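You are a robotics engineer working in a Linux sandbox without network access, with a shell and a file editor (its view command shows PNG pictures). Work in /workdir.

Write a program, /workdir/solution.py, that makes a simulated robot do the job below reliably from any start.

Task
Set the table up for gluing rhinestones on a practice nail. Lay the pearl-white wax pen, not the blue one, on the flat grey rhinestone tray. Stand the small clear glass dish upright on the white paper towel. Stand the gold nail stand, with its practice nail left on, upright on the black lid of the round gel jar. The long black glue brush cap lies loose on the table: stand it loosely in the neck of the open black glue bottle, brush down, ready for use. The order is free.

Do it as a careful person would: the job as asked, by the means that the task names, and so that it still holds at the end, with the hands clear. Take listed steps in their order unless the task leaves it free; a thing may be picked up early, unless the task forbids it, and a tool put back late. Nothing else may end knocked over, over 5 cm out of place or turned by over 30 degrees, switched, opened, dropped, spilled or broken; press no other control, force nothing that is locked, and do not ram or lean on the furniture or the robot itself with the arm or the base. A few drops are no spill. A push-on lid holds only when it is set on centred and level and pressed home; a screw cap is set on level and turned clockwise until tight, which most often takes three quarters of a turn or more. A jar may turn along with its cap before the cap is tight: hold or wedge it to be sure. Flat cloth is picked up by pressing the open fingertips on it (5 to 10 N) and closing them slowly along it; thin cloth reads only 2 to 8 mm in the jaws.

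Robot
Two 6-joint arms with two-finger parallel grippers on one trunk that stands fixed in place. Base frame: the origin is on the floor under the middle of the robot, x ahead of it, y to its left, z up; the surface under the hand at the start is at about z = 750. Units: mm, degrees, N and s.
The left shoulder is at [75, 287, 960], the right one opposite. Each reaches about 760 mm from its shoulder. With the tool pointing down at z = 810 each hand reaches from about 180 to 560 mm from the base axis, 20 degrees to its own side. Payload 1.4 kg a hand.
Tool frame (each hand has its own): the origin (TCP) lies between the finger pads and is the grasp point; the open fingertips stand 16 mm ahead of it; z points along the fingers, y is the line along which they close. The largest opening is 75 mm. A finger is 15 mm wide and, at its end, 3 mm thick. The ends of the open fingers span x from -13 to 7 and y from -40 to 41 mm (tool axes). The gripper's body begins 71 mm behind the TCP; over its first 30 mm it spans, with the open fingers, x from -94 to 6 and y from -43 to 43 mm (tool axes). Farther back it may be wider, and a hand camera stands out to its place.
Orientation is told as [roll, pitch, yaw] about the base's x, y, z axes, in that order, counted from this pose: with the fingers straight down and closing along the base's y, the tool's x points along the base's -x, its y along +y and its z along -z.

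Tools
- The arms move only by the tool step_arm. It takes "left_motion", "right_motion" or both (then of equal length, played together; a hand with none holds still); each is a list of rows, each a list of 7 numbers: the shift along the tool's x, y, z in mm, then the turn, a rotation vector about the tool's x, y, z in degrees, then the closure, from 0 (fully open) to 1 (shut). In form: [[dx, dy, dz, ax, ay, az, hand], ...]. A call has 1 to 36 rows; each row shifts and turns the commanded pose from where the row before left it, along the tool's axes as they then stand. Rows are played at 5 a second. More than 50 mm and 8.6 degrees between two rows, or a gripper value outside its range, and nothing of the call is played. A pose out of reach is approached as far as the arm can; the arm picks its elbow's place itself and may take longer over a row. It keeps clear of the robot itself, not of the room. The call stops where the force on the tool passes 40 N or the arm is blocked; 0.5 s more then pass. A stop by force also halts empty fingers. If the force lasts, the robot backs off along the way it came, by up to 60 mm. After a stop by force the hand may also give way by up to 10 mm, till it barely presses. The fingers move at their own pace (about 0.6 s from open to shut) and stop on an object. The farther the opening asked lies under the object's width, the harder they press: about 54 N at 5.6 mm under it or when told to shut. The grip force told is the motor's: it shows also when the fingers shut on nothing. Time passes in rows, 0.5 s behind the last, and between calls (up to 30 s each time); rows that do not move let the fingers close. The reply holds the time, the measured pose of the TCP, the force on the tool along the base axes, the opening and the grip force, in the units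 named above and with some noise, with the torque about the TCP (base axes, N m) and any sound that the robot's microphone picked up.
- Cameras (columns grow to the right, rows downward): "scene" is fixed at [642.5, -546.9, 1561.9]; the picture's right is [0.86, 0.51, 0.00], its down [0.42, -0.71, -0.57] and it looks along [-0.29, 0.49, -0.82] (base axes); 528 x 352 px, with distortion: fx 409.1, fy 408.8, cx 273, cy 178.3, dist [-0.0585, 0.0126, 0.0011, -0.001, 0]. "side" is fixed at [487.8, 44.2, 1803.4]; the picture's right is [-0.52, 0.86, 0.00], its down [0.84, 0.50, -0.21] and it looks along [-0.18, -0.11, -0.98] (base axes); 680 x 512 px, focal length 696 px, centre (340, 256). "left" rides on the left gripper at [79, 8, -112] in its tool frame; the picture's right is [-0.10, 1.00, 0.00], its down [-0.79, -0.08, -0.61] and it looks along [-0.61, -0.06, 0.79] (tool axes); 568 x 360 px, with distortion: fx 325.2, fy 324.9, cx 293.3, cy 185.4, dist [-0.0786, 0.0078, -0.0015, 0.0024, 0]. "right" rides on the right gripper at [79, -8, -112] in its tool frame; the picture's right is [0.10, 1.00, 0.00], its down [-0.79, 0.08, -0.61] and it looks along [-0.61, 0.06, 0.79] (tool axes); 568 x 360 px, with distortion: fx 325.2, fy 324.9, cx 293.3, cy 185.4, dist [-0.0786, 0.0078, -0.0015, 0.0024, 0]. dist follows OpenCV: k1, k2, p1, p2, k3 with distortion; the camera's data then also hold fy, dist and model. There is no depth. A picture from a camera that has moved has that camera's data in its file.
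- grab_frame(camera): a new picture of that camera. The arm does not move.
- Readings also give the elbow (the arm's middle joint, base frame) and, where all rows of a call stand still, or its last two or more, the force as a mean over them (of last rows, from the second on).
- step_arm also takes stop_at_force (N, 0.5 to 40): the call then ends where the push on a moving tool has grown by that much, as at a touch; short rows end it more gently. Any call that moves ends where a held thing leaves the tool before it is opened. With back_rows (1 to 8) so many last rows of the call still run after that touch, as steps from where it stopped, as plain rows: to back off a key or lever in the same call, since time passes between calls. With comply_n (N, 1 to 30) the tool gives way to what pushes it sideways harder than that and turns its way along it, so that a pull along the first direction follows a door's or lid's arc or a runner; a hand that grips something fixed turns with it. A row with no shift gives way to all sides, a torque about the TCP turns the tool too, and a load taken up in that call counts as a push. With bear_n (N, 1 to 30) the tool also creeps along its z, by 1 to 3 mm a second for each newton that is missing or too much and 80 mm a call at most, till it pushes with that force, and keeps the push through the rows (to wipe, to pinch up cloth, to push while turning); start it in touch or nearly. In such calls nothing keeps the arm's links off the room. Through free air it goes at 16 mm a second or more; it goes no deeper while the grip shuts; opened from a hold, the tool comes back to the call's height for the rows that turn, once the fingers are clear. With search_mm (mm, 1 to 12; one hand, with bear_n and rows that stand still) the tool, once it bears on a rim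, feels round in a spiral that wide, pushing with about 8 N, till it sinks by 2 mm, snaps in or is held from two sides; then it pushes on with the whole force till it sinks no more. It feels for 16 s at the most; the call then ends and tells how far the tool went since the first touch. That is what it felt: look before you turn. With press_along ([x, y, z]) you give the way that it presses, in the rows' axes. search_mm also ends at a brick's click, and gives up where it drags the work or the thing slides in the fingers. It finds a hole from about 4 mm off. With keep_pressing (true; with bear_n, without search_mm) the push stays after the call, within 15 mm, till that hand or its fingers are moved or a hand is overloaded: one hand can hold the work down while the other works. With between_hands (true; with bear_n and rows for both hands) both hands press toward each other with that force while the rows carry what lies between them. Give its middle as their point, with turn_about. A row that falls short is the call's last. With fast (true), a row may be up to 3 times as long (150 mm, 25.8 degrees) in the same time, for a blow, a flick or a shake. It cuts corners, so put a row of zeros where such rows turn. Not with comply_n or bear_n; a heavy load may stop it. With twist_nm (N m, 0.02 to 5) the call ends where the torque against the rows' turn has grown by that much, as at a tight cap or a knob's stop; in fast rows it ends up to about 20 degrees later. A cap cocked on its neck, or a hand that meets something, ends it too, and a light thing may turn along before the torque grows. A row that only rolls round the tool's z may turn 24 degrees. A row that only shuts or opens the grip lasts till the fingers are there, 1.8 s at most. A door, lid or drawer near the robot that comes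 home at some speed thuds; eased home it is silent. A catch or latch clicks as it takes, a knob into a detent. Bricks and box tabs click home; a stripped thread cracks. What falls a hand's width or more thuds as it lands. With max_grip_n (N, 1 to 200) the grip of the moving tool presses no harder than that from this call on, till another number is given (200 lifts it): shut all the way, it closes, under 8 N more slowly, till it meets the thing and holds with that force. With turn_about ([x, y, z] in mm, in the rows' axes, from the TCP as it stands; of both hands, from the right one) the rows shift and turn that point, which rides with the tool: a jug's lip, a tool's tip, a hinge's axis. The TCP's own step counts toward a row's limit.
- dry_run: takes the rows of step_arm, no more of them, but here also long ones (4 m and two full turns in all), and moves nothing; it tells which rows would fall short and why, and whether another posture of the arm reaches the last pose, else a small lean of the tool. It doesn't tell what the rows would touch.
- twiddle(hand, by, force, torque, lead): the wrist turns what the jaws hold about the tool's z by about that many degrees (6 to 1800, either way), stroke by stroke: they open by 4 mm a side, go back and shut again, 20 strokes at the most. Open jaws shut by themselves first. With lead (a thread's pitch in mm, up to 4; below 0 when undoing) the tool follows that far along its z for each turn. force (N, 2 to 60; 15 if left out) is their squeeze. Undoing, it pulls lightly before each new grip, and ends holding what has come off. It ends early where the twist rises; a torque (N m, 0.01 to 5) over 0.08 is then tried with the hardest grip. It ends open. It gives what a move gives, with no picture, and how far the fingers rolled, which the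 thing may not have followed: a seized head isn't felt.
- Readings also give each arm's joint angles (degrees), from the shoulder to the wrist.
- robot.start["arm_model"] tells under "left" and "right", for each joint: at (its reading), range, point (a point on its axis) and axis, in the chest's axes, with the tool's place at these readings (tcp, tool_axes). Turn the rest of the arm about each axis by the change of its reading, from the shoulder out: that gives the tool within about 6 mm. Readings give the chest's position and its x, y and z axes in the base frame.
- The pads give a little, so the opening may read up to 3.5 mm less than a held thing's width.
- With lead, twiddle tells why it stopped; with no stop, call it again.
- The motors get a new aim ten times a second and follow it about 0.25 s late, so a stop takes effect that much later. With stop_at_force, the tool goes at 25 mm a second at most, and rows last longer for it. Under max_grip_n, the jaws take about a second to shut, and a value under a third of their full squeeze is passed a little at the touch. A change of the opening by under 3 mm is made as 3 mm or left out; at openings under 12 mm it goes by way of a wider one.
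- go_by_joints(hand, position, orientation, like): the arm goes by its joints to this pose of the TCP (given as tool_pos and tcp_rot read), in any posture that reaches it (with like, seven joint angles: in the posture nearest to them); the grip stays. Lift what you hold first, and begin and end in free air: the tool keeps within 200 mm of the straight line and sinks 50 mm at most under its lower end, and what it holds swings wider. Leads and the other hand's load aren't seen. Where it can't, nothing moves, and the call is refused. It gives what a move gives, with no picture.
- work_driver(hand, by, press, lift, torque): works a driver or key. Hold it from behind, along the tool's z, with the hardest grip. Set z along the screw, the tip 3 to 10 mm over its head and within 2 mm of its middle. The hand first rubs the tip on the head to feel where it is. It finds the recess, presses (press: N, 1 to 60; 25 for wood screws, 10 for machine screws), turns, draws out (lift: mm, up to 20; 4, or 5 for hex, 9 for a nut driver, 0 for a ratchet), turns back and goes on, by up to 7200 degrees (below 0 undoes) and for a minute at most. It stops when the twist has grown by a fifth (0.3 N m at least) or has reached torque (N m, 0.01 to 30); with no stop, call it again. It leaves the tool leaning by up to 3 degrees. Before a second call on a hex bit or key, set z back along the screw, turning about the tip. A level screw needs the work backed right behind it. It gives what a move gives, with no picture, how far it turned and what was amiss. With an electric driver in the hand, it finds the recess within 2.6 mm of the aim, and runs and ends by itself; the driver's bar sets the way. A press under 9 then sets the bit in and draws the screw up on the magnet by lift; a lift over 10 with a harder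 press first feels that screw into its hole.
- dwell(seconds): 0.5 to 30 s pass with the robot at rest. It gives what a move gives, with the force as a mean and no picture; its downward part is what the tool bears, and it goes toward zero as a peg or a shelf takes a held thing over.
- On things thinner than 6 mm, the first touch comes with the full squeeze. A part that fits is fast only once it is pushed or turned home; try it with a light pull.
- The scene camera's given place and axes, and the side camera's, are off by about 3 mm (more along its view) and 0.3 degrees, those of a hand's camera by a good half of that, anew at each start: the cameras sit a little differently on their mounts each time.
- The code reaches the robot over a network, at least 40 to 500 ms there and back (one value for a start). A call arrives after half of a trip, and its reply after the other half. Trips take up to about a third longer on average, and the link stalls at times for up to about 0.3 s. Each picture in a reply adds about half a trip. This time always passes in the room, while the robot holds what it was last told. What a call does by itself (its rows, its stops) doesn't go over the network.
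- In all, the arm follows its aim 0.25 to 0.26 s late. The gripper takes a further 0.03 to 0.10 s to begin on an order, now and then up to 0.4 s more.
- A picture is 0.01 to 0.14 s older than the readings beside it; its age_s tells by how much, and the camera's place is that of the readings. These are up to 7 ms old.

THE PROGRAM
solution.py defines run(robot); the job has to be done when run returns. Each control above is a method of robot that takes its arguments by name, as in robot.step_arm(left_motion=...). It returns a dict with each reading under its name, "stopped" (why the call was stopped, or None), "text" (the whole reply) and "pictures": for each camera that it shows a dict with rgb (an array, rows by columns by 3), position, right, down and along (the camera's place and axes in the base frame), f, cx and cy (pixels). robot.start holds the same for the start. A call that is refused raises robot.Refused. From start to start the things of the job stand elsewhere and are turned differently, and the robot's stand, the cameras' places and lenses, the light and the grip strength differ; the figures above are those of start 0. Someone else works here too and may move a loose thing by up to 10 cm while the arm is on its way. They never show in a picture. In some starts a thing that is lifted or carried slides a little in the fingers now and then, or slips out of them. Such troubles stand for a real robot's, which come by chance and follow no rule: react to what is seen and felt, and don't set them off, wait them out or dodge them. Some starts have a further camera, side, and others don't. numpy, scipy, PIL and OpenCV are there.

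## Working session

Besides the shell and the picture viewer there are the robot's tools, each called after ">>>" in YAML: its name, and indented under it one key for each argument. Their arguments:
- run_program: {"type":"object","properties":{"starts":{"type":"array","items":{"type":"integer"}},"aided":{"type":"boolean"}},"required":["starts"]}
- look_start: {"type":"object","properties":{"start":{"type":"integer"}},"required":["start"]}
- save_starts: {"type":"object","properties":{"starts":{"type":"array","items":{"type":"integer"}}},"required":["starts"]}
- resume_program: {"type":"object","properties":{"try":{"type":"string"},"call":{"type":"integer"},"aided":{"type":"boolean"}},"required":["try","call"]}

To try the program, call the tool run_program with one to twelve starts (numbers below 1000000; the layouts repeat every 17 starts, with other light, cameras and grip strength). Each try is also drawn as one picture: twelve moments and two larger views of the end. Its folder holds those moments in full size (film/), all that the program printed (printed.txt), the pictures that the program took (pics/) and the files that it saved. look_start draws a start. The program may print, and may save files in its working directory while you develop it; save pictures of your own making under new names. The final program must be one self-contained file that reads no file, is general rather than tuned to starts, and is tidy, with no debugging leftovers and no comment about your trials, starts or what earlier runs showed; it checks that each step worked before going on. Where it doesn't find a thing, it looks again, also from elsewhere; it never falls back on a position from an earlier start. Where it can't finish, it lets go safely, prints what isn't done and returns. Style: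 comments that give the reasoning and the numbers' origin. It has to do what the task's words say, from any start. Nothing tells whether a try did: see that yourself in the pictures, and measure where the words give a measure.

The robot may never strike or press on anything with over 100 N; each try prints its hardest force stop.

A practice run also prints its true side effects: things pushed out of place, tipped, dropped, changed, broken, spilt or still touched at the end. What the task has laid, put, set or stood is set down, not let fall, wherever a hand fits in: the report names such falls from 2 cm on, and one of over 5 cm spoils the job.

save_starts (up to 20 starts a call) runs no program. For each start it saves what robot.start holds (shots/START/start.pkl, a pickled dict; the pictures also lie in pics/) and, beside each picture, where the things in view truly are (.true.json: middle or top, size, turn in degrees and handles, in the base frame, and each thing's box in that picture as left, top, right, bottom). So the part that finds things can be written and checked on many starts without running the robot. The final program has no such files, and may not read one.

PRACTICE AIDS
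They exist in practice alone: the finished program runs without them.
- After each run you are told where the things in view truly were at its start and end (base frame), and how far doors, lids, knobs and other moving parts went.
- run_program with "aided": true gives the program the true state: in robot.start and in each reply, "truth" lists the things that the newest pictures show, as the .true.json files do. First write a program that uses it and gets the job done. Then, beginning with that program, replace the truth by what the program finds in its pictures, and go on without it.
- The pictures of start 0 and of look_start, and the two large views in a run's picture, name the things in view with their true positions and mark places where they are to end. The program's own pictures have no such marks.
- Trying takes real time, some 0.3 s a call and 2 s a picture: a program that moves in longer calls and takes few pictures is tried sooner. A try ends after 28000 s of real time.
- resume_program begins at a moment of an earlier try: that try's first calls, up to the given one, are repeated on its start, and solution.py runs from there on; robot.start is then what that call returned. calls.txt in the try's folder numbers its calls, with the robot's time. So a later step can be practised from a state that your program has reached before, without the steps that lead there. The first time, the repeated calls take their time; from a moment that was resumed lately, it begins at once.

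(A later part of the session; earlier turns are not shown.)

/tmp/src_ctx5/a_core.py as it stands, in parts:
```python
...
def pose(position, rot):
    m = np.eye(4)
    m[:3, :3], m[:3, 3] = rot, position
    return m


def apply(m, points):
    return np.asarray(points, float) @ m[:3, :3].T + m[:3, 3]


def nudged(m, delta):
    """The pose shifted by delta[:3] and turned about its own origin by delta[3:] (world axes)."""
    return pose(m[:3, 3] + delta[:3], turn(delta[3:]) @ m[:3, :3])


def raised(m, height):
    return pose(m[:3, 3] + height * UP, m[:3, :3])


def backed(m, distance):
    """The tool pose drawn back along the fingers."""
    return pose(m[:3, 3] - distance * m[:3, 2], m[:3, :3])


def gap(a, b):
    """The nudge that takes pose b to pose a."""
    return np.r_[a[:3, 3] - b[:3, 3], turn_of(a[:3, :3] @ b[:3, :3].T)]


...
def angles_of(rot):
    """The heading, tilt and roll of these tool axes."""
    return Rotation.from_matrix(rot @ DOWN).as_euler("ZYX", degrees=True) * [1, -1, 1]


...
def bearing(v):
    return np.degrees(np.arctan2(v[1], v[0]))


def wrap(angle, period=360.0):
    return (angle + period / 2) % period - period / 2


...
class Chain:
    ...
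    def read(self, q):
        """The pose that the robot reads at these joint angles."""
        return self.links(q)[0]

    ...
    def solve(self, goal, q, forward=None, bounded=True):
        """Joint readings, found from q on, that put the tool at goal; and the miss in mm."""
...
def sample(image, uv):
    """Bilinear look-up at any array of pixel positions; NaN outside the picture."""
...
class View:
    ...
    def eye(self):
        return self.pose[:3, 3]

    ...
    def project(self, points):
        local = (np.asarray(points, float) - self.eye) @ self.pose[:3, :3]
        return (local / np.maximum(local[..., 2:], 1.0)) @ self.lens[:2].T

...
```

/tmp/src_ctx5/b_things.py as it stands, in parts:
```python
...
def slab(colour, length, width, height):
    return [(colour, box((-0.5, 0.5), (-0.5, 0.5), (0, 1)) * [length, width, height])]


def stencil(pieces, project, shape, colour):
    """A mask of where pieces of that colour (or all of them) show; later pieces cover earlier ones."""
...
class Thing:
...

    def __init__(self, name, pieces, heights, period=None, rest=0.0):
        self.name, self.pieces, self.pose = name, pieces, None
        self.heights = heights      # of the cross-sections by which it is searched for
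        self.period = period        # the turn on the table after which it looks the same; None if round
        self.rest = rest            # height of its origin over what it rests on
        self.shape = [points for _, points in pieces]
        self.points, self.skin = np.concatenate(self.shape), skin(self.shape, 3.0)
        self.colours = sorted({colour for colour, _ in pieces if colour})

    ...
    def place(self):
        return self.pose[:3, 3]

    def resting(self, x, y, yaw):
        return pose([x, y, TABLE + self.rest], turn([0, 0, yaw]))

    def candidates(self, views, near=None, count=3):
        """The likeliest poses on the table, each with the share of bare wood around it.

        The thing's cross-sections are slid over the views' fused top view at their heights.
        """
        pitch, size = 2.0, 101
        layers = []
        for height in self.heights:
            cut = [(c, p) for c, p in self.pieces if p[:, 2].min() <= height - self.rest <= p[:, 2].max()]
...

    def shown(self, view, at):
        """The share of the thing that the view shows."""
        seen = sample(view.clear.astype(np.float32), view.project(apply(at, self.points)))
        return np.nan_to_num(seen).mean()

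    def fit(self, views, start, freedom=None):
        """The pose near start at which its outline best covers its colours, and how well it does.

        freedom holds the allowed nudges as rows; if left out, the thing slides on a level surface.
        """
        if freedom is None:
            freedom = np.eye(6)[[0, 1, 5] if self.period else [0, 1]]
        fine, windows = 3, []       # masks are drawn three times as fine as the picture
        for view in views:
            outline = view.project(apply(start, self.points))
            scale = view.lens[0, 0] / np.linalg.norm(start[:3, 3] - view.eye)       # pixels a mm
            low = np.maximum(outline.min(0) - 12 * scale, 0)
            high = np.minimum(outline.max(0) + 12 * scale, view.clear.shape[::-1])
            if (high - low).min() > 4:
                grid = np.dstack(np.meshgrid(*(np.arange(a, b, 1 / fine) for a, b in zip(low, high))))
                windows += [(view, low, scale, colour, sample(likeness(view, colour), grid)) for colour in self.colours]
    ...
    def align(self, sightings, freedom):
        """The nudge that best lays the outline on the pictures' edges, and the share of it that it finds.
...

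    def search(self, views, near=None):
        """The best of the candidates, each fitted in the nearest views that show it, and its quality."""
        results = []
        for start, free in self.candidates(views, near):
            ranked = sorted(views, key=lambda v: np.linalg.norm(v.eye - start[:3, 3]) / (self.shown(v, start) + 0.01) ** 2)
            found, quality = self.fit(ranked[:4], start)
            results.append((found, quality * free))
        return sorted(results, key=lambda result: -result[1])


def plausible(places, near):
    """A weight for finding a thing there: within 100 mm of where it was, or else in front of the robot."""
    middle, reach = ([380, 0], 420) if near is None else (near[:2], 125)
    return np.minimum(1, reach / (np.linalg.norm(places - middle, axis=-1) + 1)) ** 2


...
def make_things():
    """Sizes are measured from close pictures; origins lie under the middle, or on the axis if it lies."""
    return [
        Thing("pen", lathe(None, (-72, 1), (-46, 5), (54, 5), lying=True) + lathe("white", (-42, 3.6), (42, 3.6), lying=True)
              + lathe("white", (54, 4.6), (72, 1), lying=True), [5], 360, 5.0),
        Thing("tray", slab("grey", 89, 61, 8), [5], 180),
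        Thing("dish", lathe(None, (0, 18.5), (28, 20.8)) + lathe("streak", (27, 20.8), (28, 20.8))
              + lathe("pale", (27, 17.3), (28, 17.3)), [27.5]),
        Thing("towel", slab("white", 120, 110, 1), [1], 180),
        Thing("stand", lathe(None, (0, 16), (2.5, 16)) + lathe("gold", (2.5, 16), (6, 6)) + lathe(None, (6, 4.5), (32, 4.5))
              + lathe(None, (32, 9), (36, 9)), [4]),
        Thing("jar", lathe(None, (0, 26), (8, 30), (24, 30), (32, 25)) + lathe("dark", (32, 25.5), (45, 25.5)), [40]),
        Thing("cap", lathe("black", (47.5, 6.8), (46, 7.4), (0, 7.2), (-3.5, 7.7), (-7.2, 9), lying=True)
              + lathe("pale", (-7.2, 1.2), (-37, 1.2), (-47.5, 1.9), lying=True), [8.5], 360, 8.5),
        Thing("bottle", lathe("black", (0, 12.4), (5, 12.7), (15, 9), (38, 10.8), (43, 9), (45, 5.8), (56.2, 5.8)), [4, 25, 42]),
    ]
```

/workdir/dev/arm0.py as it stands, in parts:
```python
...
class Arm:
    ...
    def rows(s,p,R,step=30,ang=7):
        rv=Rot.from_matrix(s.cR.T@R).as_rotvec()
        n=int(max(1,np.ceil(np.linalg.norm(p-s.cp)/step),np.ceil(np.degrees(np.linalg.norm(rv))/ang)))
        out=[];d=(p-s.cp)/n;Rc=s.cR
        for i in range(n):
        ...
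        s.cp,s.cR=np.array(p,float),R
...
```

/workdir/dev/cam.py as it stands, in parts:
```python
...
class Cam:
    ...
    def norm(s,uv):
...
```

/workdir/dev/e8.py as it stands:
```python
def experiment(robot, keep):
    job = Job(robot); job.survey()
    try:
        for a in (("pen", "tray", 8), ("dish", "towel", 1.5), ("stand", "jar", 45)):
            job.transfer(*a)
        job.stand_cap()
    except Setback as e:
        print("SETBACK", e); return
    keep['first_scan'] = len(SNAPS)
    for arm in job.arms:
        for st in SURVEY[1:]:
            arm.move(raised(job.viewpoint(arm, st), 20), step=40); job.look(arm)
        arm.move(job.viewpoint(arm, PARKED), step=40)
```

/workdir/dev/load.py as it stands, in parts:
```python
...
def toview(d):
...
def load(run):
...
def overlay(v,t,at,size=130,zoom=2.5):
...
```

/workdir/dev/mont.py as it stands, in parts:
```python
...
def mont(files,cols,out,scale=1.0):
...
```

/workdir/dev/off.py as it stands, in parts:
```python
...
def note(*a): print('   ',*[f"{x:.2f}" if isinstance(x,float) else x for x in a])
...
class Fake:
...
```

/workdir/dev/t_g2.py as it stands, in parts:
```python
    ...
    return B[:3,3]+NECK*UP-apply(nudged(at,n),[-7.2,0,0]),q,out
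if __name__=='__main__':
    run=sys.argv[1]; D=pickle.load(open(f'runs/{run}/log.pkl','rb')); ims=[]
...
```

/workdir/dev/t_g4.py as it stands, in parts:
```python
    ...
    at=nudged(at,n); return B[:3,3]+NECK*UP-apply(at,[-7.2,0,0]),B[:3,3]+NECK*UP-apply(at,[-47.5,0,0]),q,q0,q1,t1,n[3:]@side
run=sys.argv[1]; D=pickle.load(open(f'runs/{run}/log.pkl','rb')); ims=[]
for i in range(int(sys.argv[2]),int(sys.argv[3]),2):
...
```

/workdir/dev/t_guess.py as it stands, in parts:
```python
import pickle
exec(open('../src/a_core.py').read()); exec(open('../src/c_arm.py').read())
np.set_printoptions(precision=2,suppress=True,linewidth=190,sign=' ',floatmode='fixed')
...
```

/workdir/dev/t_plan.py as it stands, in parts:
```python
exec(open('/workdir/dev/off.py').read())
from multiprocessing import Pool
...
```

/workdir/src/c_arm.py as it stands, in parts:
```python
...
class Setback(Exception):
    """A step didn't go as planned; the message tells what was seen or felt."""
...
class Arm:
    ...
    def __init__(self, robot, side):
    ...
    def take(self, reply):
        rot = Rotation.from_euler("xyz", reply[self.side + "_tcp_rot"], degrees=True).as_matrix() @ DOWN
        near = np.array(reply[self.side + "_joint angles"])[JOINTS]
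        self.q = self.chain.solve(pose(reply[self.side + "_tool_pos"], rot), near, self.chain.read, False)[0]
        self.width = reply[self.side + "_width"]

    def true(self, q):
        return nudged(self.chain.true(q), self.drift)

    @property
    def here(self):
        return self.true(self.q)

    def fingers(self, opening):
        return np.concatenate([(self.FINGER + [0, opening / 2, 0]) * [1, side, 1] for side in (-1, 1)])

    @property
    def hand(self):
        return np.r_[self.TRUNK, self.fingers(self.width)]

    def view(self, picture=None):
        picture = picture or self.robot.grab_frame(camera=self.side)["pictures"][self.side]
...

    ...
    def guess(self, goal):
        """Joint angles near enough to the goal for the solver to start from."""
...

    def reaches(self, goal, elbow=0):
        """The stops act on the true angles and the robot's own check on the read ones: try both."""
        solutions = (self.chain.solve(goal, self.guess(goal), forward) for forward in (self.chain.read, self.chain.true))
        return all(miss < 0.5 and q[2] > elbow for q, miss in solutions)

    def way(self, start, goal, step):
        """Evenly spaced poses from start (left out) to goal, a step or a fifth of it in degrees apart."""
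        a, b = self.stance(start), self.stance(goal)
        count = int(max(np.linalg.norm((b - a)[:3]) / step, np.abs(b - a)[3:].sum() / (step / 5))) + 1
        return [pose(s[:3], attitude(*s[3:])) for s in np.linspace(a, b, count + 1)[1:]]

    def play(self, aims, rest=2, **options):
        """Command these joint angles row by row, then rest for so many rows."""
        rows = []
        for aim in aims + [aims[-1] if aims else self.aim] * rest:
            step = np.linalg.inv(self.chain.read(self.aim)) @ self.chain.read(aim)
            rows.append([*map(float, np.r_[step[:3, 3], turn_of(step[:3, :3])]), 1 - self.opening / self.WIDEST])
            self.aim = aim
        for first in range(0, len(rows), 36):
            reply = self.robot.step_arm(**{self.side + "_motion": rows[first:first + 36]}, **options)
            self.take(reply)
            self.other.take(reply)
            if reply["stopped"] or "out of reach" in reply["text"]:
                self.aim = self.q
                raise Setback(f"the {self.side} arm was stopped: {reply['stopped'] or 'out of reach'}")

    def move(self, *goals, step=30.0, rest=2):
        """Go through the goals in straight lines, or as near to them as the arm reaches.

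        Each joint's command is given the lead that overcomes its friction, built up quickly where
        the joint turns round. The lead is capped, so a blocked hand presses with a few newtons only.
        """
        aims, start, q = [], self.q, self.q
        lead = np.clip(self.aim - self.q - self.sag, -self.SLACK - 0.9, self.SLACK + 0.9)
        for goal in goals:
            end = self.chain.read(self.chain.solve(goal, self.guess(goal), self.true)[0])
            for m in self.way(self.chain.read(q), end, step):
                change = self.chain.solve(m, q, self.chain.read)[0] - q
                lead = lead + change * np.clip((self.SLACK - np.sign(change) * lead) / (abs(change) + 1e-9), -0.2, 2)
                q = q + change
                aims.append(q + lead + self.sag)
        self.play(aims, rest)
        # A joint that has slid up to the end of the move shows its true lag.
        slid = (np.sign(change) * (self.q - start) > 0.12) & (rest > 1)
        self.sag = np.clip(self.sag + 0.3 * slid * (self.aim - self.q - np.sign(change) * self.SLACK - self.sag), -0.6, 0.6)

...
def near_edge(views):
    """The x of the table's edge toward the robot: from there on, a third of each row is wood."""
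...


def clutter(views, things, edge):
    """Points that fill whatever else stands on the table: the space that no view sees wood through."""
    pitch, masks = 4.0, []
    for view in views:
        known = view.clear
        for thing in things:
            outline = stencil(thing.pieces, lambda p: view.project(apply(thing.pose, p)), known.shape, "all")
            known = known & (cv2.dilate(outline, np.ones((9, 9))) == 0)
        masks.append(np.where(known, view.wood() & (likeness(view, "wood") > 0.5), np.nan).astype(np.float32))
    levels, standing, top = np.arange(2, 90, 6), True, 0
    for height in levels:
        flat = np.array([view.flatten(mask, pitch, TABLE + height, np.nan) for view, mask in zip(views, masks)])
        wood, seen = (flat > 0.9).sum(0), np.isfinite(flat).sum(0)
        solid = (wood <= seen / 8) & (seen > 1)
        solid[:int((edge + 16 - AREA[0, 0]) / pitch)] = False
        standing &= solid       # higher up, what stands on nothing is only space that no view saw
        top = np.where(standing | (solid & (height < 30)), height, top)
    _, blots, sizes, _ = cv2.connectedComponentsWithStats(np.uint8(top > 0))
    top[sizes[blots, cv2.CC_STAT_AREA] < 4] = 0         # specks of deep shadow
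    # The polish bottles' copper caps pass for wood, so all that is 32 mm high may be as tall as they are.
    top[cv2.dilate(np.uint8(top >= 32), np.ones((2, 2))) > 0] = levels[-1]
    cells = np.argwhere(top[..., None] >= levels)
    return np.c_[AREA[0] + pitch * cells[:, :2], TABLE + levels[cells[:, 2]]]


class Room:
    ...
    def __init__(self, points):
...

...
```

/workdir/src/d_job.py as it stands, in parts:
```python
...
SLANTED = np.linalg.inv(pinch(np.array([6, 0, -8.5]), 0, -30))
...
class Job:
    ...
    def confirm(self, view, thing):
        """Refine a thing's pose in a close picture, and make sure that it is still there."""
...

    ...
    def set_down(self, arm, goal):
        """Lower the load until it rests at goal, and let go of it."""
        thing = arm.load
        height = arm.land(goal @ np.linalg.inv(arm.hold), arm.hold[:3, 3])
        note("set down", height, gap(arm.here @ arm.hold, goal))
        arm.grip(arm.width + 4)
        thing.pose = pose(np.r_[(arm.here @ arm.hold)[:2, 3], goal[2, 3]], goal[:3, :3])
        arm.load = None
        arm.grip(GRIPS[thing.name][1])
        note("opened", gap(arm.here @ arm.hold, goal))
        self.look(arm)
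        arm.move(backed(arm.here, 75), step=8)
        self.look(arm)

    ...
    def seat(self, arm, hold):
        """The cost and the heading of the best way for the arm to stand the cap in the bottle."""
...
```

```bash
cd /workdir && grep -h "landed\|set down\|width" runs/016_start3[4-9]/notes.txt | sed -E 's/^\[[0-9|]+\] //; s/ +/ /g; s/\[ /[/; s/set down/down/' | cut -d' ' -f1-5 | tr '\n' ' ' | sed 's/landed/\n/g' | cut -c1-80 | paste - - ; cat > dev/t_38.py <<'E'
exec(open('/workdir/dev/off.py').read())
def replay(run,snap=-1):
    D=pickle.load(open(f'runs/{run}/log.pkl','rb')); job=Job(Fake(D['start']))
    for a in job.arms: a.chain.error=D['errors'][a.side]
    for n,t in job.things.items(): t.pose=D['snaps'][snap]['poses'][n]
    job.clutter=D['clutter']; job.edge=near_edge([toview(d) for d in D['survey']]); return job,D
if __name__=='__main__':
    job,D=replay('016_start38'); cap=job.things['cap']
    for arm in job.arms:
        print(arm.side,job.seat(arm,SLANTED))
        for d in ([0]*6,[1.5,-0.5,0,0,0,-0.6],[-4,0,0,0,0,0],[0,0,0,0,0,3],[0,0,0,0,0,-3]):
            t=nudged(cap.pose,np.array(d,float))@np.linalg.inv(SLANTED)
            print(d,wrap(angles_of(t[:3,:3])[0]-bearing(t[:3,3]-arm.chain.points[0])),[(arm.chain.solve(m,arm.guess(m),arm.chain.read)[1].round(1),arm.chain.solve(m,arm.guess(m))[1].round(1)) for m in (t,raised(t,45),backed(t,75))],arm.chain.solve(t,arm.guess(t))[0])
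    print(arm.chain.low,arm.chain.high)
E
python dev/t_38.py | sed 's/np.float64//g'
```

```text
	 -2.86 [-0.0 0.3 -2.9 width 8.90 down 0.94 [0.1 -0.2 0.9 
 -3.35 [-0.6 -0.2 -3.4 width 40.80 down -1.46 [2.5 -0.0 -1.5 	 -1.82 [0.5 0.1 -1.8 width 30.40 down -0.70 [1.1 1.0 -0.7 
 -1.09 [0.3 0.3 -1.1 width 17.30 down -1.96 [-0.2 0.3 -2.0 	 -1.93 [0.5 0.1 -1.9 width 17.80 
 -0.54 [0.1 -0.5 -0.5 width 9.00 down -1.22 [1.5 0.1 -1.2 	 -1.83 [-0.4 0.3 -1.8 width 40.50 down -1.97 [-0.6 -0.4 -2.0 
 1.37 [0.3 0.4 1.4 width 30.60 down -0.51 [-0.1 0.4 -0.5 	 1.65 [0.5 1.0 1.6 width 17.10 down -0.98 [-1.1 -0.2 -1.0 
 -1.40 [-0.1 0.2 -1.4 width 17.70 	 -2.49 [-0.1 0.1 -2.5 width 8.80 down -0.92 [1.0 -0.4 -0.9 
 -4.03 [-0.7 -0.1 -4.0 width 41.50 down -2.42 [0.9 -0.6 -2.4 	 0.63 [-0.3 0.5 0.6 width 30.40 down -0.80 [1.8 0.7 -0.8 
 0.44 [-0.6 -0.8 0.4 width 17.30 down -0.83 [0.3 0.5 -0.8 	 -0.85 [-0.1 0.1 -0.9 width 17.70 
 0.78 [0.9 -0.9 0.8 width 9.10 down -1.13 [0.2 -0.2 -1.1 	 -1.95 [-0.4 0.0 -2.0 width 41.00 down -1.35 [0.4 -0.4 -1.3 
 -0.31 [-0.1 -0.4 -0.3 width 30.50 down -0.19 [0.6 0.3 -0.2 	 0.04 [0.3 0.4 0.0 width 17.30 down -0.93 [1.7 0.7 -0.9 
 4.10 [0.6 -0.9 4.1 width 17.30 	 -0.45 [-0.1 0.2 -0.5 width 9.10 down -1.50 [0.6 -0.4 -1.5 
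 -3.15 [-0.0 -0.1 -3.2 width 40.40 down 0.24 [1.7 -0.4 0.2 	 -1.04 [-0.9 -0.0 -1.0 width 30.40 down -0.69 [0.8 -0.2 -0.7 
 -0.98 [-0.4 -0.4 -1.0 width 17.30 down -1.43 [0.2 0.2 -1.4 	 -0.19 [-0.0 -0.1 -0.2 width 8.80 down -0.76 [2.0 -0.6 -0.8 
 -1.13 [0.0 0.2 -1.1 width 40.30 down -0.82 [1.5 0.4 -0.8 	 0.89 [1.6 0.1 0.9 width 30.60 down 0.25 [1.2 0.5 0.2 
 -0.38 [-0.6 0.3 -0.4 width 17.20 down -0.57 [-0.6 -0.1 -0.6 	 3.81 [0.3 -0.6 3.8 width 17.60 
left ((0.0006107882186224096), -45)
[0, 0, 0, 0, 0, 0] 136.46608995054316 [((53.6), (46.0)), ((53.7), (45.7)), ((40.5), (32.6))] [  47.08   52.23   91.37   15.37   67.26  112.00]
[1.5, -0.5, 0, 0, 0, -0.6] 135.7476988795779 [((51.1), (43.5)), ((51.1), (43.1)), ((37.8), (29.9))] [  46.89   52.71   90.32   16.26   66.98  112.00]
[-4, 0, 0, 0, 0, 0] 136.8333629147486 [((54.8), (47.2)), ((54.8), (46.9)), ((41.6), (33.8))] [  47.46   51.75   92.40   14.67   67.40  112.00]
[0, 0, 0, 0, 0, 3] 139.5271380246371 [((64.7), (57.1)), ((64.7), (56.8)), ((52.1), (44.3))] [  47.59   51.14   93.92   12.56   68.58  112.00]
[0, 0, 0, 0, 0, -3] 133.4081202813478 [((42.5), (34.8)), ((42.5), (34.5)), ((28.8), (20.8))] [  46.61   53.43   88.62   18.35   66.04  112.00]
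right ((0.33593124466837954), -30)
[0, 0, 0, 0, 0, 0] 50.280581228419635 [((0.0), (0.0)), ((0.0), (0.0)), ((0.0), (0.0))] [ 42.89  55.35  85.49  60.44 105.59 -33.58]
[1.5, -0.5, 0, 0, 0, -0.6] 49.89970231938537 [((0.0), (0.0)), ((0.0), (0.0)), ((1.9), (0.0))] [ 42.53  55.67  84.84  60.84 105.49 -33.34]
[-4, 0, 0, 0, 0, 0] 49.9347364984101 [((0.0), (0.0)), ((0.0), (0.0)), ((0.0), (0.0))] [ 43.27  54.85  86.54  59.99 105.42 -33.22]
[0, 0, 0, 0, 0, 3] 53.20050920622424 [((0.0), (0.0)), ((0.0), (0.0)), ((0.0), (0.0))] [ 43.67  54.38  87.41  58.82 106.50 -35.71]
[0, 0, 0, 0, 0, -3] 47.365569921175734 [((0.0), (0.0)), ((0.0), (0.0)), ((9.2), (0.0))] [ 42.09  56.29  83.62  61.98 104.66 -31.49]
[-143.00  -83.00   27.00  -83.00   10.00 -112.00] [ 168.00  113.00  160.00   83.00  170.00  112.00]
```

```bash
cd /workdir && for s in 37 39; do grep -n "holder" runs/016_start$s/notes.txt | cut -c1-80; awk '/holder/{f=1} f&&!/bottle/{print; n++} n>14{exit}' runs/016_start$s/notes.txt | cut -c1-110; done
```

```text
122:[274|25] holder left -45
[274|25] holder left -45
[274|25] lookout 65 4.57 [ 65.0  40.0   0.0] 250.00 26.87
[281|26] confirm cap True [ 0.0 -0.0  0.0  0.0  0.0 -0.1] 0.62
[284|27] confirm cap True [ 0.3  0.0  0.0  0.0  0.0 -0.1] 0.66
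[286|27]    land 6.65 [ 0.3 -0.3 -6.7  0.2 -0.0 -0.3]
[287|27]    land 5.81 [-0.0  0.4 -5.8  0.3  0.2 -0.2]
[288|27]    land 4.62 [-0.6  0.5 -4.6  0.3  0.2 -0.2]
[289|27]    land 4.51 [-0.6  0.7 -4.5  0.3  0.2 -0.2]
[290|27]    land 4.30 [-0.4  0.9 -4.3  0.3  0.2 -0.2]
[291|27]    land 4.10 [-0.6  0.9 -4.1  0.3  0.2 -0.2]
[291|27] landed 4.10 [ 0.6 -0.9  4.1 -0.3 -0.2  0.2]
[295|28] confirm cap True [ 0.1  0.3  0.0  0.0  0.0 -0.0] 0.53
[298|28] width 17.30
[305|28] hold [-1.1 -0.8  1.0  0.0  0.0  0.0] 0.56
[315|30] hold [ 0.1 -0.2  0.0  0.0  0.0  0.0] 0.49
110:[261|25] holder left -75
[261|25] holder left -75
[261|25] lookout 35 4.57 [ 50.0  40.0   0.0] 230.00 23.36
[268|26] confirm cap True [-0.2 -0.3  0.0  0.0  0.0 -0.5] 0.67
[271|27] confirm cap True [ 0.3  0.2  0.0  0.0  0.0  0.0] 0.71
[273|27]    land 6.17 [-0.7  0.4 -6.2 -0.1  0.3 -0.1]
[274|27]    land 5.17 [-1.5  0.7 -5.2  0.0  0.5 -0.1]
[275|27]    land 4.01 [-0.6  0.5 -4.0  0.2  0.2 -0.2]
[276|27]    land 3.91 [-0.3  0.5 -3.9  0.3  0.2 -0.1]
[277|27]    land 3.81 [-0.3  0.6 -3.8  0.3  0.2 -0.1]
[277|27] landed 3.81 [ 0.3 -0.6  3.8 -0.3 -0.2  0.1]
[281|28] confirm cap True [ 0.0  0.1  0.0  0.0  0.0  0.2] 0.41
[284|28] width 17.60
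[291|28] hold [-0.0  1.4  0.5  0.0  0.0  0.0] 0.47
[300|30] hold [-0.0 -0.2  0.0  0.0  0.0  0.0] 0.47
[300|32]    rim [ -1.3   3.0 -10.0   0.4  -0.1  -0.1]
```

```bash
cd /workdir && cat > dev/t_ver.py <<'E'
exec(open('/workdir/dev/t_38.py').read().split("if __name__")[0])
def nearest(t,views,at,n=4): return sorted(views,key=lambda v:np.linalg.norm(v.eye-at[:3,3])/(t.shown(v,at)+0.01)**2)[:n]
if __name__=='__main__':
  ims=[]
  for s in (34,35,36,37,39):
    job,D=replay(f'016_start{s}'); T=job.things
    pos=[toview(d) for d in D['snaps'][D['first_scan']:]]; neg=[toview(d) for d in D['survey']]
    print(s,'located',sum(v.located for v in pos),len(pos),end=' | ')
    for n in ('pen','dish','stand','cap','tray','towel','jar','bottle'):
        t=T[n]; out=[]
        for V in (pos,neg):
            v=nearest(t,V,t.pose); f,q=t.fit(v,t.pose); out.append(f'{q:.2f}')
            if V is pos and n in ('pen','dish','stand','cap'):
                ims.append(overlay(v[0],t,f,size=100,zoom=1.6)); ims.append(overlay(v[1],t,f+np.eye(4)[[3]].T@np.zeros((1,4)),size=100,zoom=1.6) if n!='dish' else cv2.warpAffine(bgr(v[0].rgb),np.array([[1.6,0,0],[0,1.6,0]])-np.c_[np.zeros((2,2)),1.6*(v[0].project(t.place+[0,0,20])-50)],(160,160),flags=cv2.INTER_CUBIC))
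        print(n,'/'.join(out),end='  ')
    print()
  mont(ims,8,'v/a.png')
E
python dev/t_ver.py
```

```text
34 located 16 16 | pen 0.61/0.02  dish 0.09/0.00  stand 0.70/0.00  cap 0.00/0.00  tray 0.64/0.76  towel 0.59/0.64  jar 0.37/0.58  bottle 0.65/0.79  
35 located 16 16 | pen 0.58/0.04  dish 0.12/0.00  stand 0.77/0.00  cap 0.00/0.02  tray 0.63/0.77  towel 0.62/0.62  jar 0.34/0.50  bottle 0.61/0.75  
36 located 16 16 | pen 0.63/0.02  dish 0.13/0.00  stand 0.73/0.00  cap 0.00/0.00  tray 0.65/0.75  towel 0.74/0.79  jar 0.43/0.69  bottle 0.63/0.77  
37 located 16 16 | pen 0.67/0.01  dish 0.11/0.00  stand 0.77/0.00  cap 0.00/0.02  tray 0.62/0.77  towel 0.76/0.78  jar 0.39/0.69  bottle 0.62/0.76  
39 located 16 16 | pen 0.57/0.02  dish 0.09/0.00  stand 0.66/0.00  cap 0.03/0.02  tray 0.68/0.77  towel 0.63/0.70  jar 0.46/0.68  bottle 0.67/0.79  
```

View /workdir/v/a.png

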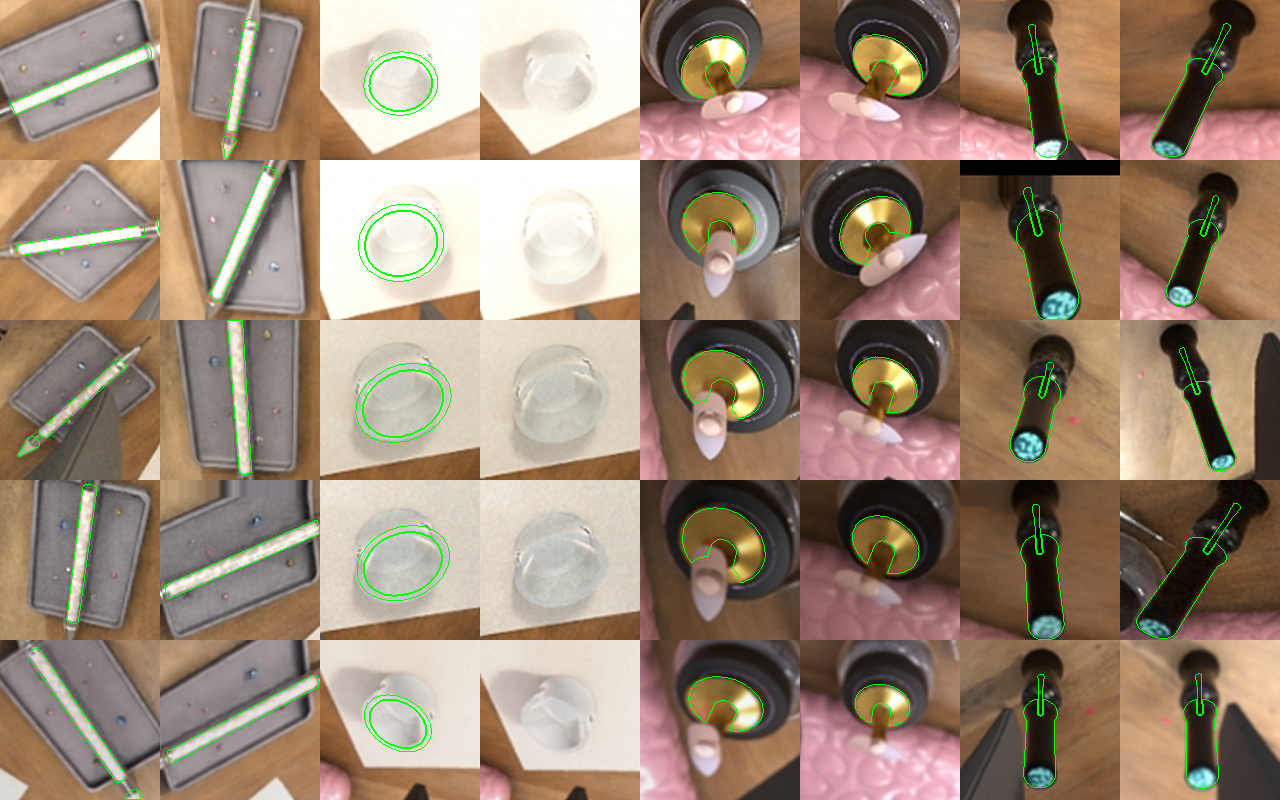

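```bash
cd /workdir && cat > dev/t_ver2.py <<'E'
exec(open('/workdir/dev/t_ver.py').read().split("if __name__")[0])
def rough(t,s,views):
    a=[];b=[]
    for v in views:
        g=np.log(v.rgb.astype(np.float32).mean(2)+6); e=abs(cv2.GaussianBlur(g,(0,0),1.2)-cv2.GaussianBlur(g,(0,0),3))
        m=stencil(t.pieces,lambda p:v.project(apply(t.pose,p)),g.shape,'all'); w=cv2.erode(stencil(s.pieces,lambda p:v.project(apply(s.pose,p)),g.shape,'all')*v.clear,np.ones((21,21)))
        a.append(e[(m>0)&(w>0)]); b.append(e[(cv2.dilate(m,np.ones((15,15)))==0)&(w>0)])
    return np.concatenate(a).mean()/np.concatenate(b).mean(), np.concatenate(a).mean()*100
for s in (34,35,36,37,39):
    job,D=replay(f'016_start{s}'); T=job.things
    pos=[toview(d) for d in D['snaps'][D['first_scan']:]]; neg=[toview(d) for d in D['survey']]
    t=T['dish']; print(s,end=' ')
    for V in (pos,neg):
        v=nearest(t,V,t.pose); n,q=t.align([(w,t.pose) for w in v],3*np.eye(6)[:2]); print(n[:2],f'{q:.2f}',np.round(rough(t,T['towel'],v),1),end=' / ')
    t=T['cap']
    for V in (pos,neg):
        t.colours=['black']; v=nearest(t,V,t.pose); f,q=t.fit(v,t.pose,np.eye(6)[[0,1,3,4]]); print(gap(f,t.pose)[[0,1,3,4]],f'{q:.2f}',end=' / ')
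    print()
E
python dev/t_ver2.py
```

```text
Traceback (most recent call last):
  File "/workdir/dev/t_ver2.py", line 1, in <module>
    exec(open('/workdir/dev/t_ver.py').read().split("if __name__")[0])
    ~~~~^^^^^^^^^^^^^^^^^^^^^^^^^^^^^^^^^^^^^^^^^^^^^^^^^^^^^^^^^^^^^^
  File "<string>", line 1
    exec(open('/workdir/dev/t_38.py').read().split("
                                                   ^
SyntaxError: unterminated string literal (detected at line 1)
```

```bash
cd /workdir && cat >> dev/off.py <<'E'
def replay(run,snap=-1):
    D=pickle.load(open(f'runs/{run}/log.pkl','rb')); job=Job(Fake(D['start']))
    for a in job.arms: a.chain.error=D['errors'][a.side]
    for n,t in job.things.items(): t.pose=D['snaps'][snap]['poses'][n]
    job.clutter=D['clutter']; job.edge=near_edge([toview(d) for d in D['survey']]); return job,D
def nearest(t,views,at,n=4): return sorted(views,key=lambda v:np.linalg.norm(v.eye-at[:3,3])/(t.shown(v,at)+0.01)**2)[:n]
E
sed -i "1s#.*#exec(open('/workdir/dev/off.py').read())#" dev/t_ver2.py; python dev/t_ver2.py
```

```text
34 [-1.46 -0.01] 0.23 [ 6.20  1.10] / [ 3.55 -3.11] -0.05 [ 1.10  0.10] / [-0.27  0.78 -0.14  0.07] 0.65 / [-3.18  0.82 -1.61 -1.76] 0.06 / 
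35 [-0.85 -0.17] 0.20 [ 8.80  1.10] / [-2.52  0.70] -0.11 [ 1.00  0.00] / [-1.13 -1.57  0.51 -1.30] 0.61 / [-7.44 -5.79  2.92 -5.82] 0.07 / 
36 [-1.55  1.14] 0.27 [ 4.50  1.30] / [ 0.32 -2.56] -0.04 [ 1.00  0.20] / [-1.34  0.26 -0.10  0.29] 0.56 / [-17.51  -5.91   2.37  -6.38] 0.29 / 
37 [-0.65 -2.13] 0.28 [ 3.50  1.40] / [ 2.24 -1.88] -0.02 [ 1.00  0.30] / [-1.12 -1.94  0.56  0.01] 0.60 / [-3.50 -4.12  3.60 -3.20] 0.09 / 
39 [-1.02 -0.99] 0.21 [ 4.20  1.20] / [-0.12 -4.17] -0.05 [ 1.00  0.10] / [-1.03 -0.50  0.38 -0.58] 0.59 / [-7.80  0.59  0.08 -6.41] 0.07 / 
```

```bash
cd /workdir && python - <<'E'
# ---------------- b_things
p='src/b_things.py'; s=open(p).read()
s=s.replace('''    def __init__(self, name, pieces, heights, period=None, rest=0.0):
        self.name, self.pieces, self.pose = name, pieces, None
        self.heights = heights      # of the cross-sections by which it is searched for
''','''    def __init__(self, name, pieces, heights, limit, period=None, rest=0.0):
        self.name, self.pieces, self.pose, self.seen = name, pieces, None, False
        self.heights = heights      # of the cross-sections by which it is searched for
        self.limit = limit          # quality of fit between its own and that of what looks most like it
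''')
s=s.replace("def candidates(self, views, near=None, count=3):","def candidates(self, views, near, count=3):")
old=s[s.index("    def shown(self, view, at):"):s.index("    def fit(self, views")]
s=s.replace(old,'''    def best_views(self, views, at):
        """The four views that show most of the thing at that pose from nearby."""
        def remoteness(view):
            shown = np.nan_to_num(sample(view.clear.astype(np.float32), view.project(apply(at, self.points)))).mean()
            return np.linalg.norm(view.eye - at[:3, 3]) / (shown + 0.01) ** 2

        return sorted(views, key=remoteness)[:4]

''')
s=s.replace('''    def fit(self, views, start, freedom=None):
        """The pose near start at which its outline best covers its colours, and how well it does.

        freedom holds the allowed nudges as rows; if left out, the thing slides on a level surface.
        """
        if freedom is None:
            freedom = np.eye(6)[[0, 1, 5] if self.period else [0, 1]]
''','''    def fit(self, views, start):
        """The pose, slid level from start, at which its outline best covers its colours, and how well it does."""
        freedom = np.eye(6)[[0, 1, 5] if self.period else [0, 1]]
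''')
s=s.replace("        for view in views:\n            outline = view.project(apply(start, self.points))","        for view in self.best_views(views, start):\n            outline = view.project(apply(start, self.points))")
old=s[s.index("    def search(self, views, near=None):"):s.index("def plausible(")]
s=s.replace(old,'''    def confirm(self, views, start):
        """Refine the pose from start, if the thing still shows there. Tells whether it does."""
        found, quality = self.fit(views, start)
        note("confirm", self.name, gap(found, start), quality)
        still = quality > 0.18 and np.linalg.norm(gap(found, start)[:3]) < 8    # bare table gives under 0.1
        self.pose = found if still else self.pose
        return still

    def find(self, views, taken):
        """Look for the thing on the table: where it was, or else anywhere but at the places taken by others."""
        if self.seen and self.confirm(views, self.resting(*self.place[:2], bearing(self.pose[:3, 0]))):
            return
        best, near, self.seen = self.limit, self.place if self.seen else None, False
        for start, free in self.candidates(views, near):
            found, quality = self.fit(views, start)
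            note("  candidate", self.name, found[:2, 3], quality * free)
            if quality * free > best and all(np.linalg.norm((found[:3, 3] - place)[:2]) > 15 for place in taken):
                best, self.pose, self.seen = quality * free, found, True


''')
s=s.replace("lying=True), [5], 360, 5.0),","lying=True), [5], 0.42, 360, 5.0),")
s=s.replace("slab(\"grey\", 89, 61, 8), [5], 180)","slab(\"grey\", 89, 61, 8), [5], 0.4, 180)")
s=s.replace("(28, 17.3)), [27.5]),","(28, 17.3)), [27.5], 0.24),")
s=s.replace("110, 1), [1], 180)","110, 1), [1], 0.47, 180)")
s=s.replace("(36, 9)), [4]),","(36, 9)), [4], 0.4),")
s=s.replace("(45, 25.5)), [40]),","(45, 25.5)), [40], 0.28),")
s=s.replace("lying=True), [8.5], 360, 8.5),","lying=True), [8.5], 0.37, 360, 8.5),")
s=s.replace("(56.2, 5.8)), [4, 25, 42]),","(56.2, 5.8)),\n              [4, 25, 42], 0.47),")
open(p,'w').write(s)

# ---------------- c_arm
p='src/c_arm.py'; s=open(p).read()
old=s[s.index("    def reaches(self, goal, elbow=0):"):s.index("    def way(")]
s=s.replace(old,'''    def reaches(self, goal, spare, elbow=0):
        """Whether the arm reaches goal with so many degrees to spare in each joint, and the elbow so bent.

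        The stops act on the true angles and the robot's own check on the read ones, so both are tried.
        """
        low, high = self.chain.low + spare, self.chain.high - spare
        solutions = (self.chain.solve(goal, self.guess(goal), forward) for forward in (self.chain.read, self.chain.true))
        return all(miss < 0.5 and q[2] > elbow and np.all((low <= q) & (q <= high)) for q, miss in solutions)

''')
old=s[s.index("        for first in range(0, len(rows), 36):"):s.index("    def move(")]
s=s.replace(old,'''        for first in range(0, len(rows), 36):
            try:
                reply = self.robot.step_arm(**{self.side + "_motion": rows[first:first + 36]}, **options)
            except self.robot.Refused as refusal:
                self.aim = sent
                raise Setback(f"a motion of the {self.side} arm was refused: {refusal}") from None
            sent = aims[min(first + 36, len(aims)) - 1]
            self.take(reply)
            self.other.take(reply)
            if reply["stopped"] or "out of reach" in reply["text"]:
                self.aim = self.q
                raise Setback(f"the {self.side} arm was stopped: {reply['stopped'] or 'out of reach'}")
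            if self.load and self.empty:
                self.aim = sent
                raise Setback(f"the {self.load.name} has slipped out of the fingers")

''')
s=s.replace('''        rows = []
        for aim in aims + [aims[-1] if aims else self.aim] * rest:
''','''        rows, sent = [], self.aim
        aims = aims + [aims[-1] if aims else self.aim] * rest
        for aim in aims:
''')
s=s.replace('''    def fingers(self, opening):''','''    @property
    def empty(self):
        return self.width < 4       # the thinnest load, the pen, reads 9 mm

    def fingers(self, opening):''')
s=s.replace("def move(self, *goals, step=30.0, rest=2):","def move(self, *goals, step=32.0, rest=2):")
open(p,'w').write(s)
E
grep -n "out of reach" runs/01[2-6]*/calls.txt | head -3; python - <<'E'
import pickle
D=pickle.load(open('/workdir/runs/016_start34/log.pkl','rb'))
print(D['log'][100][2]['text'][:900])
E
```

```text
clock: 217.4
left_tool_pos: [250.2, 322.0, 951.2]
left_tcp_rot: [-1.3, 1.5, 8.9]
left_ft_force: [1.4, 0.0, 1.1]
left_ft_torque: [-0.02, 0.01, -0.02]
left_width: 29.9
left_grasp_force: 0.0
left_joint angles: [-8.0, -6.2, 0.0, 117.3, 70.4, 88.6, 0.9]
left_elbow: [51.9, 299.0, 1222.0]
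right_tool_pos: [251.1, -341.8, 953.6]
right_tcp_rot: [-0.5, -5.2, -7.7]
right_ft_force: [0.9, 0.1, -0.3]
right_ft_torque: [-0.02, 0.01, 0.0]
right_width: 75.0
right_grasp_force: 0.0
right_joint angles: [-11.4, -11.8, 0.0, 120.4, 66.1, 90.1, -3.8]
right_elbow: [27.1, -293.1, 1218.1]
left joints allow a turn about the tool's z of: [130.0, -120.0]
chest position: [-0.0, -0.1, 960.0]
chest axes: [[1.0, 0.0, 0.0], [0.0, 1.0, 0.0], [0.0, 0.0, 1.0]]
```

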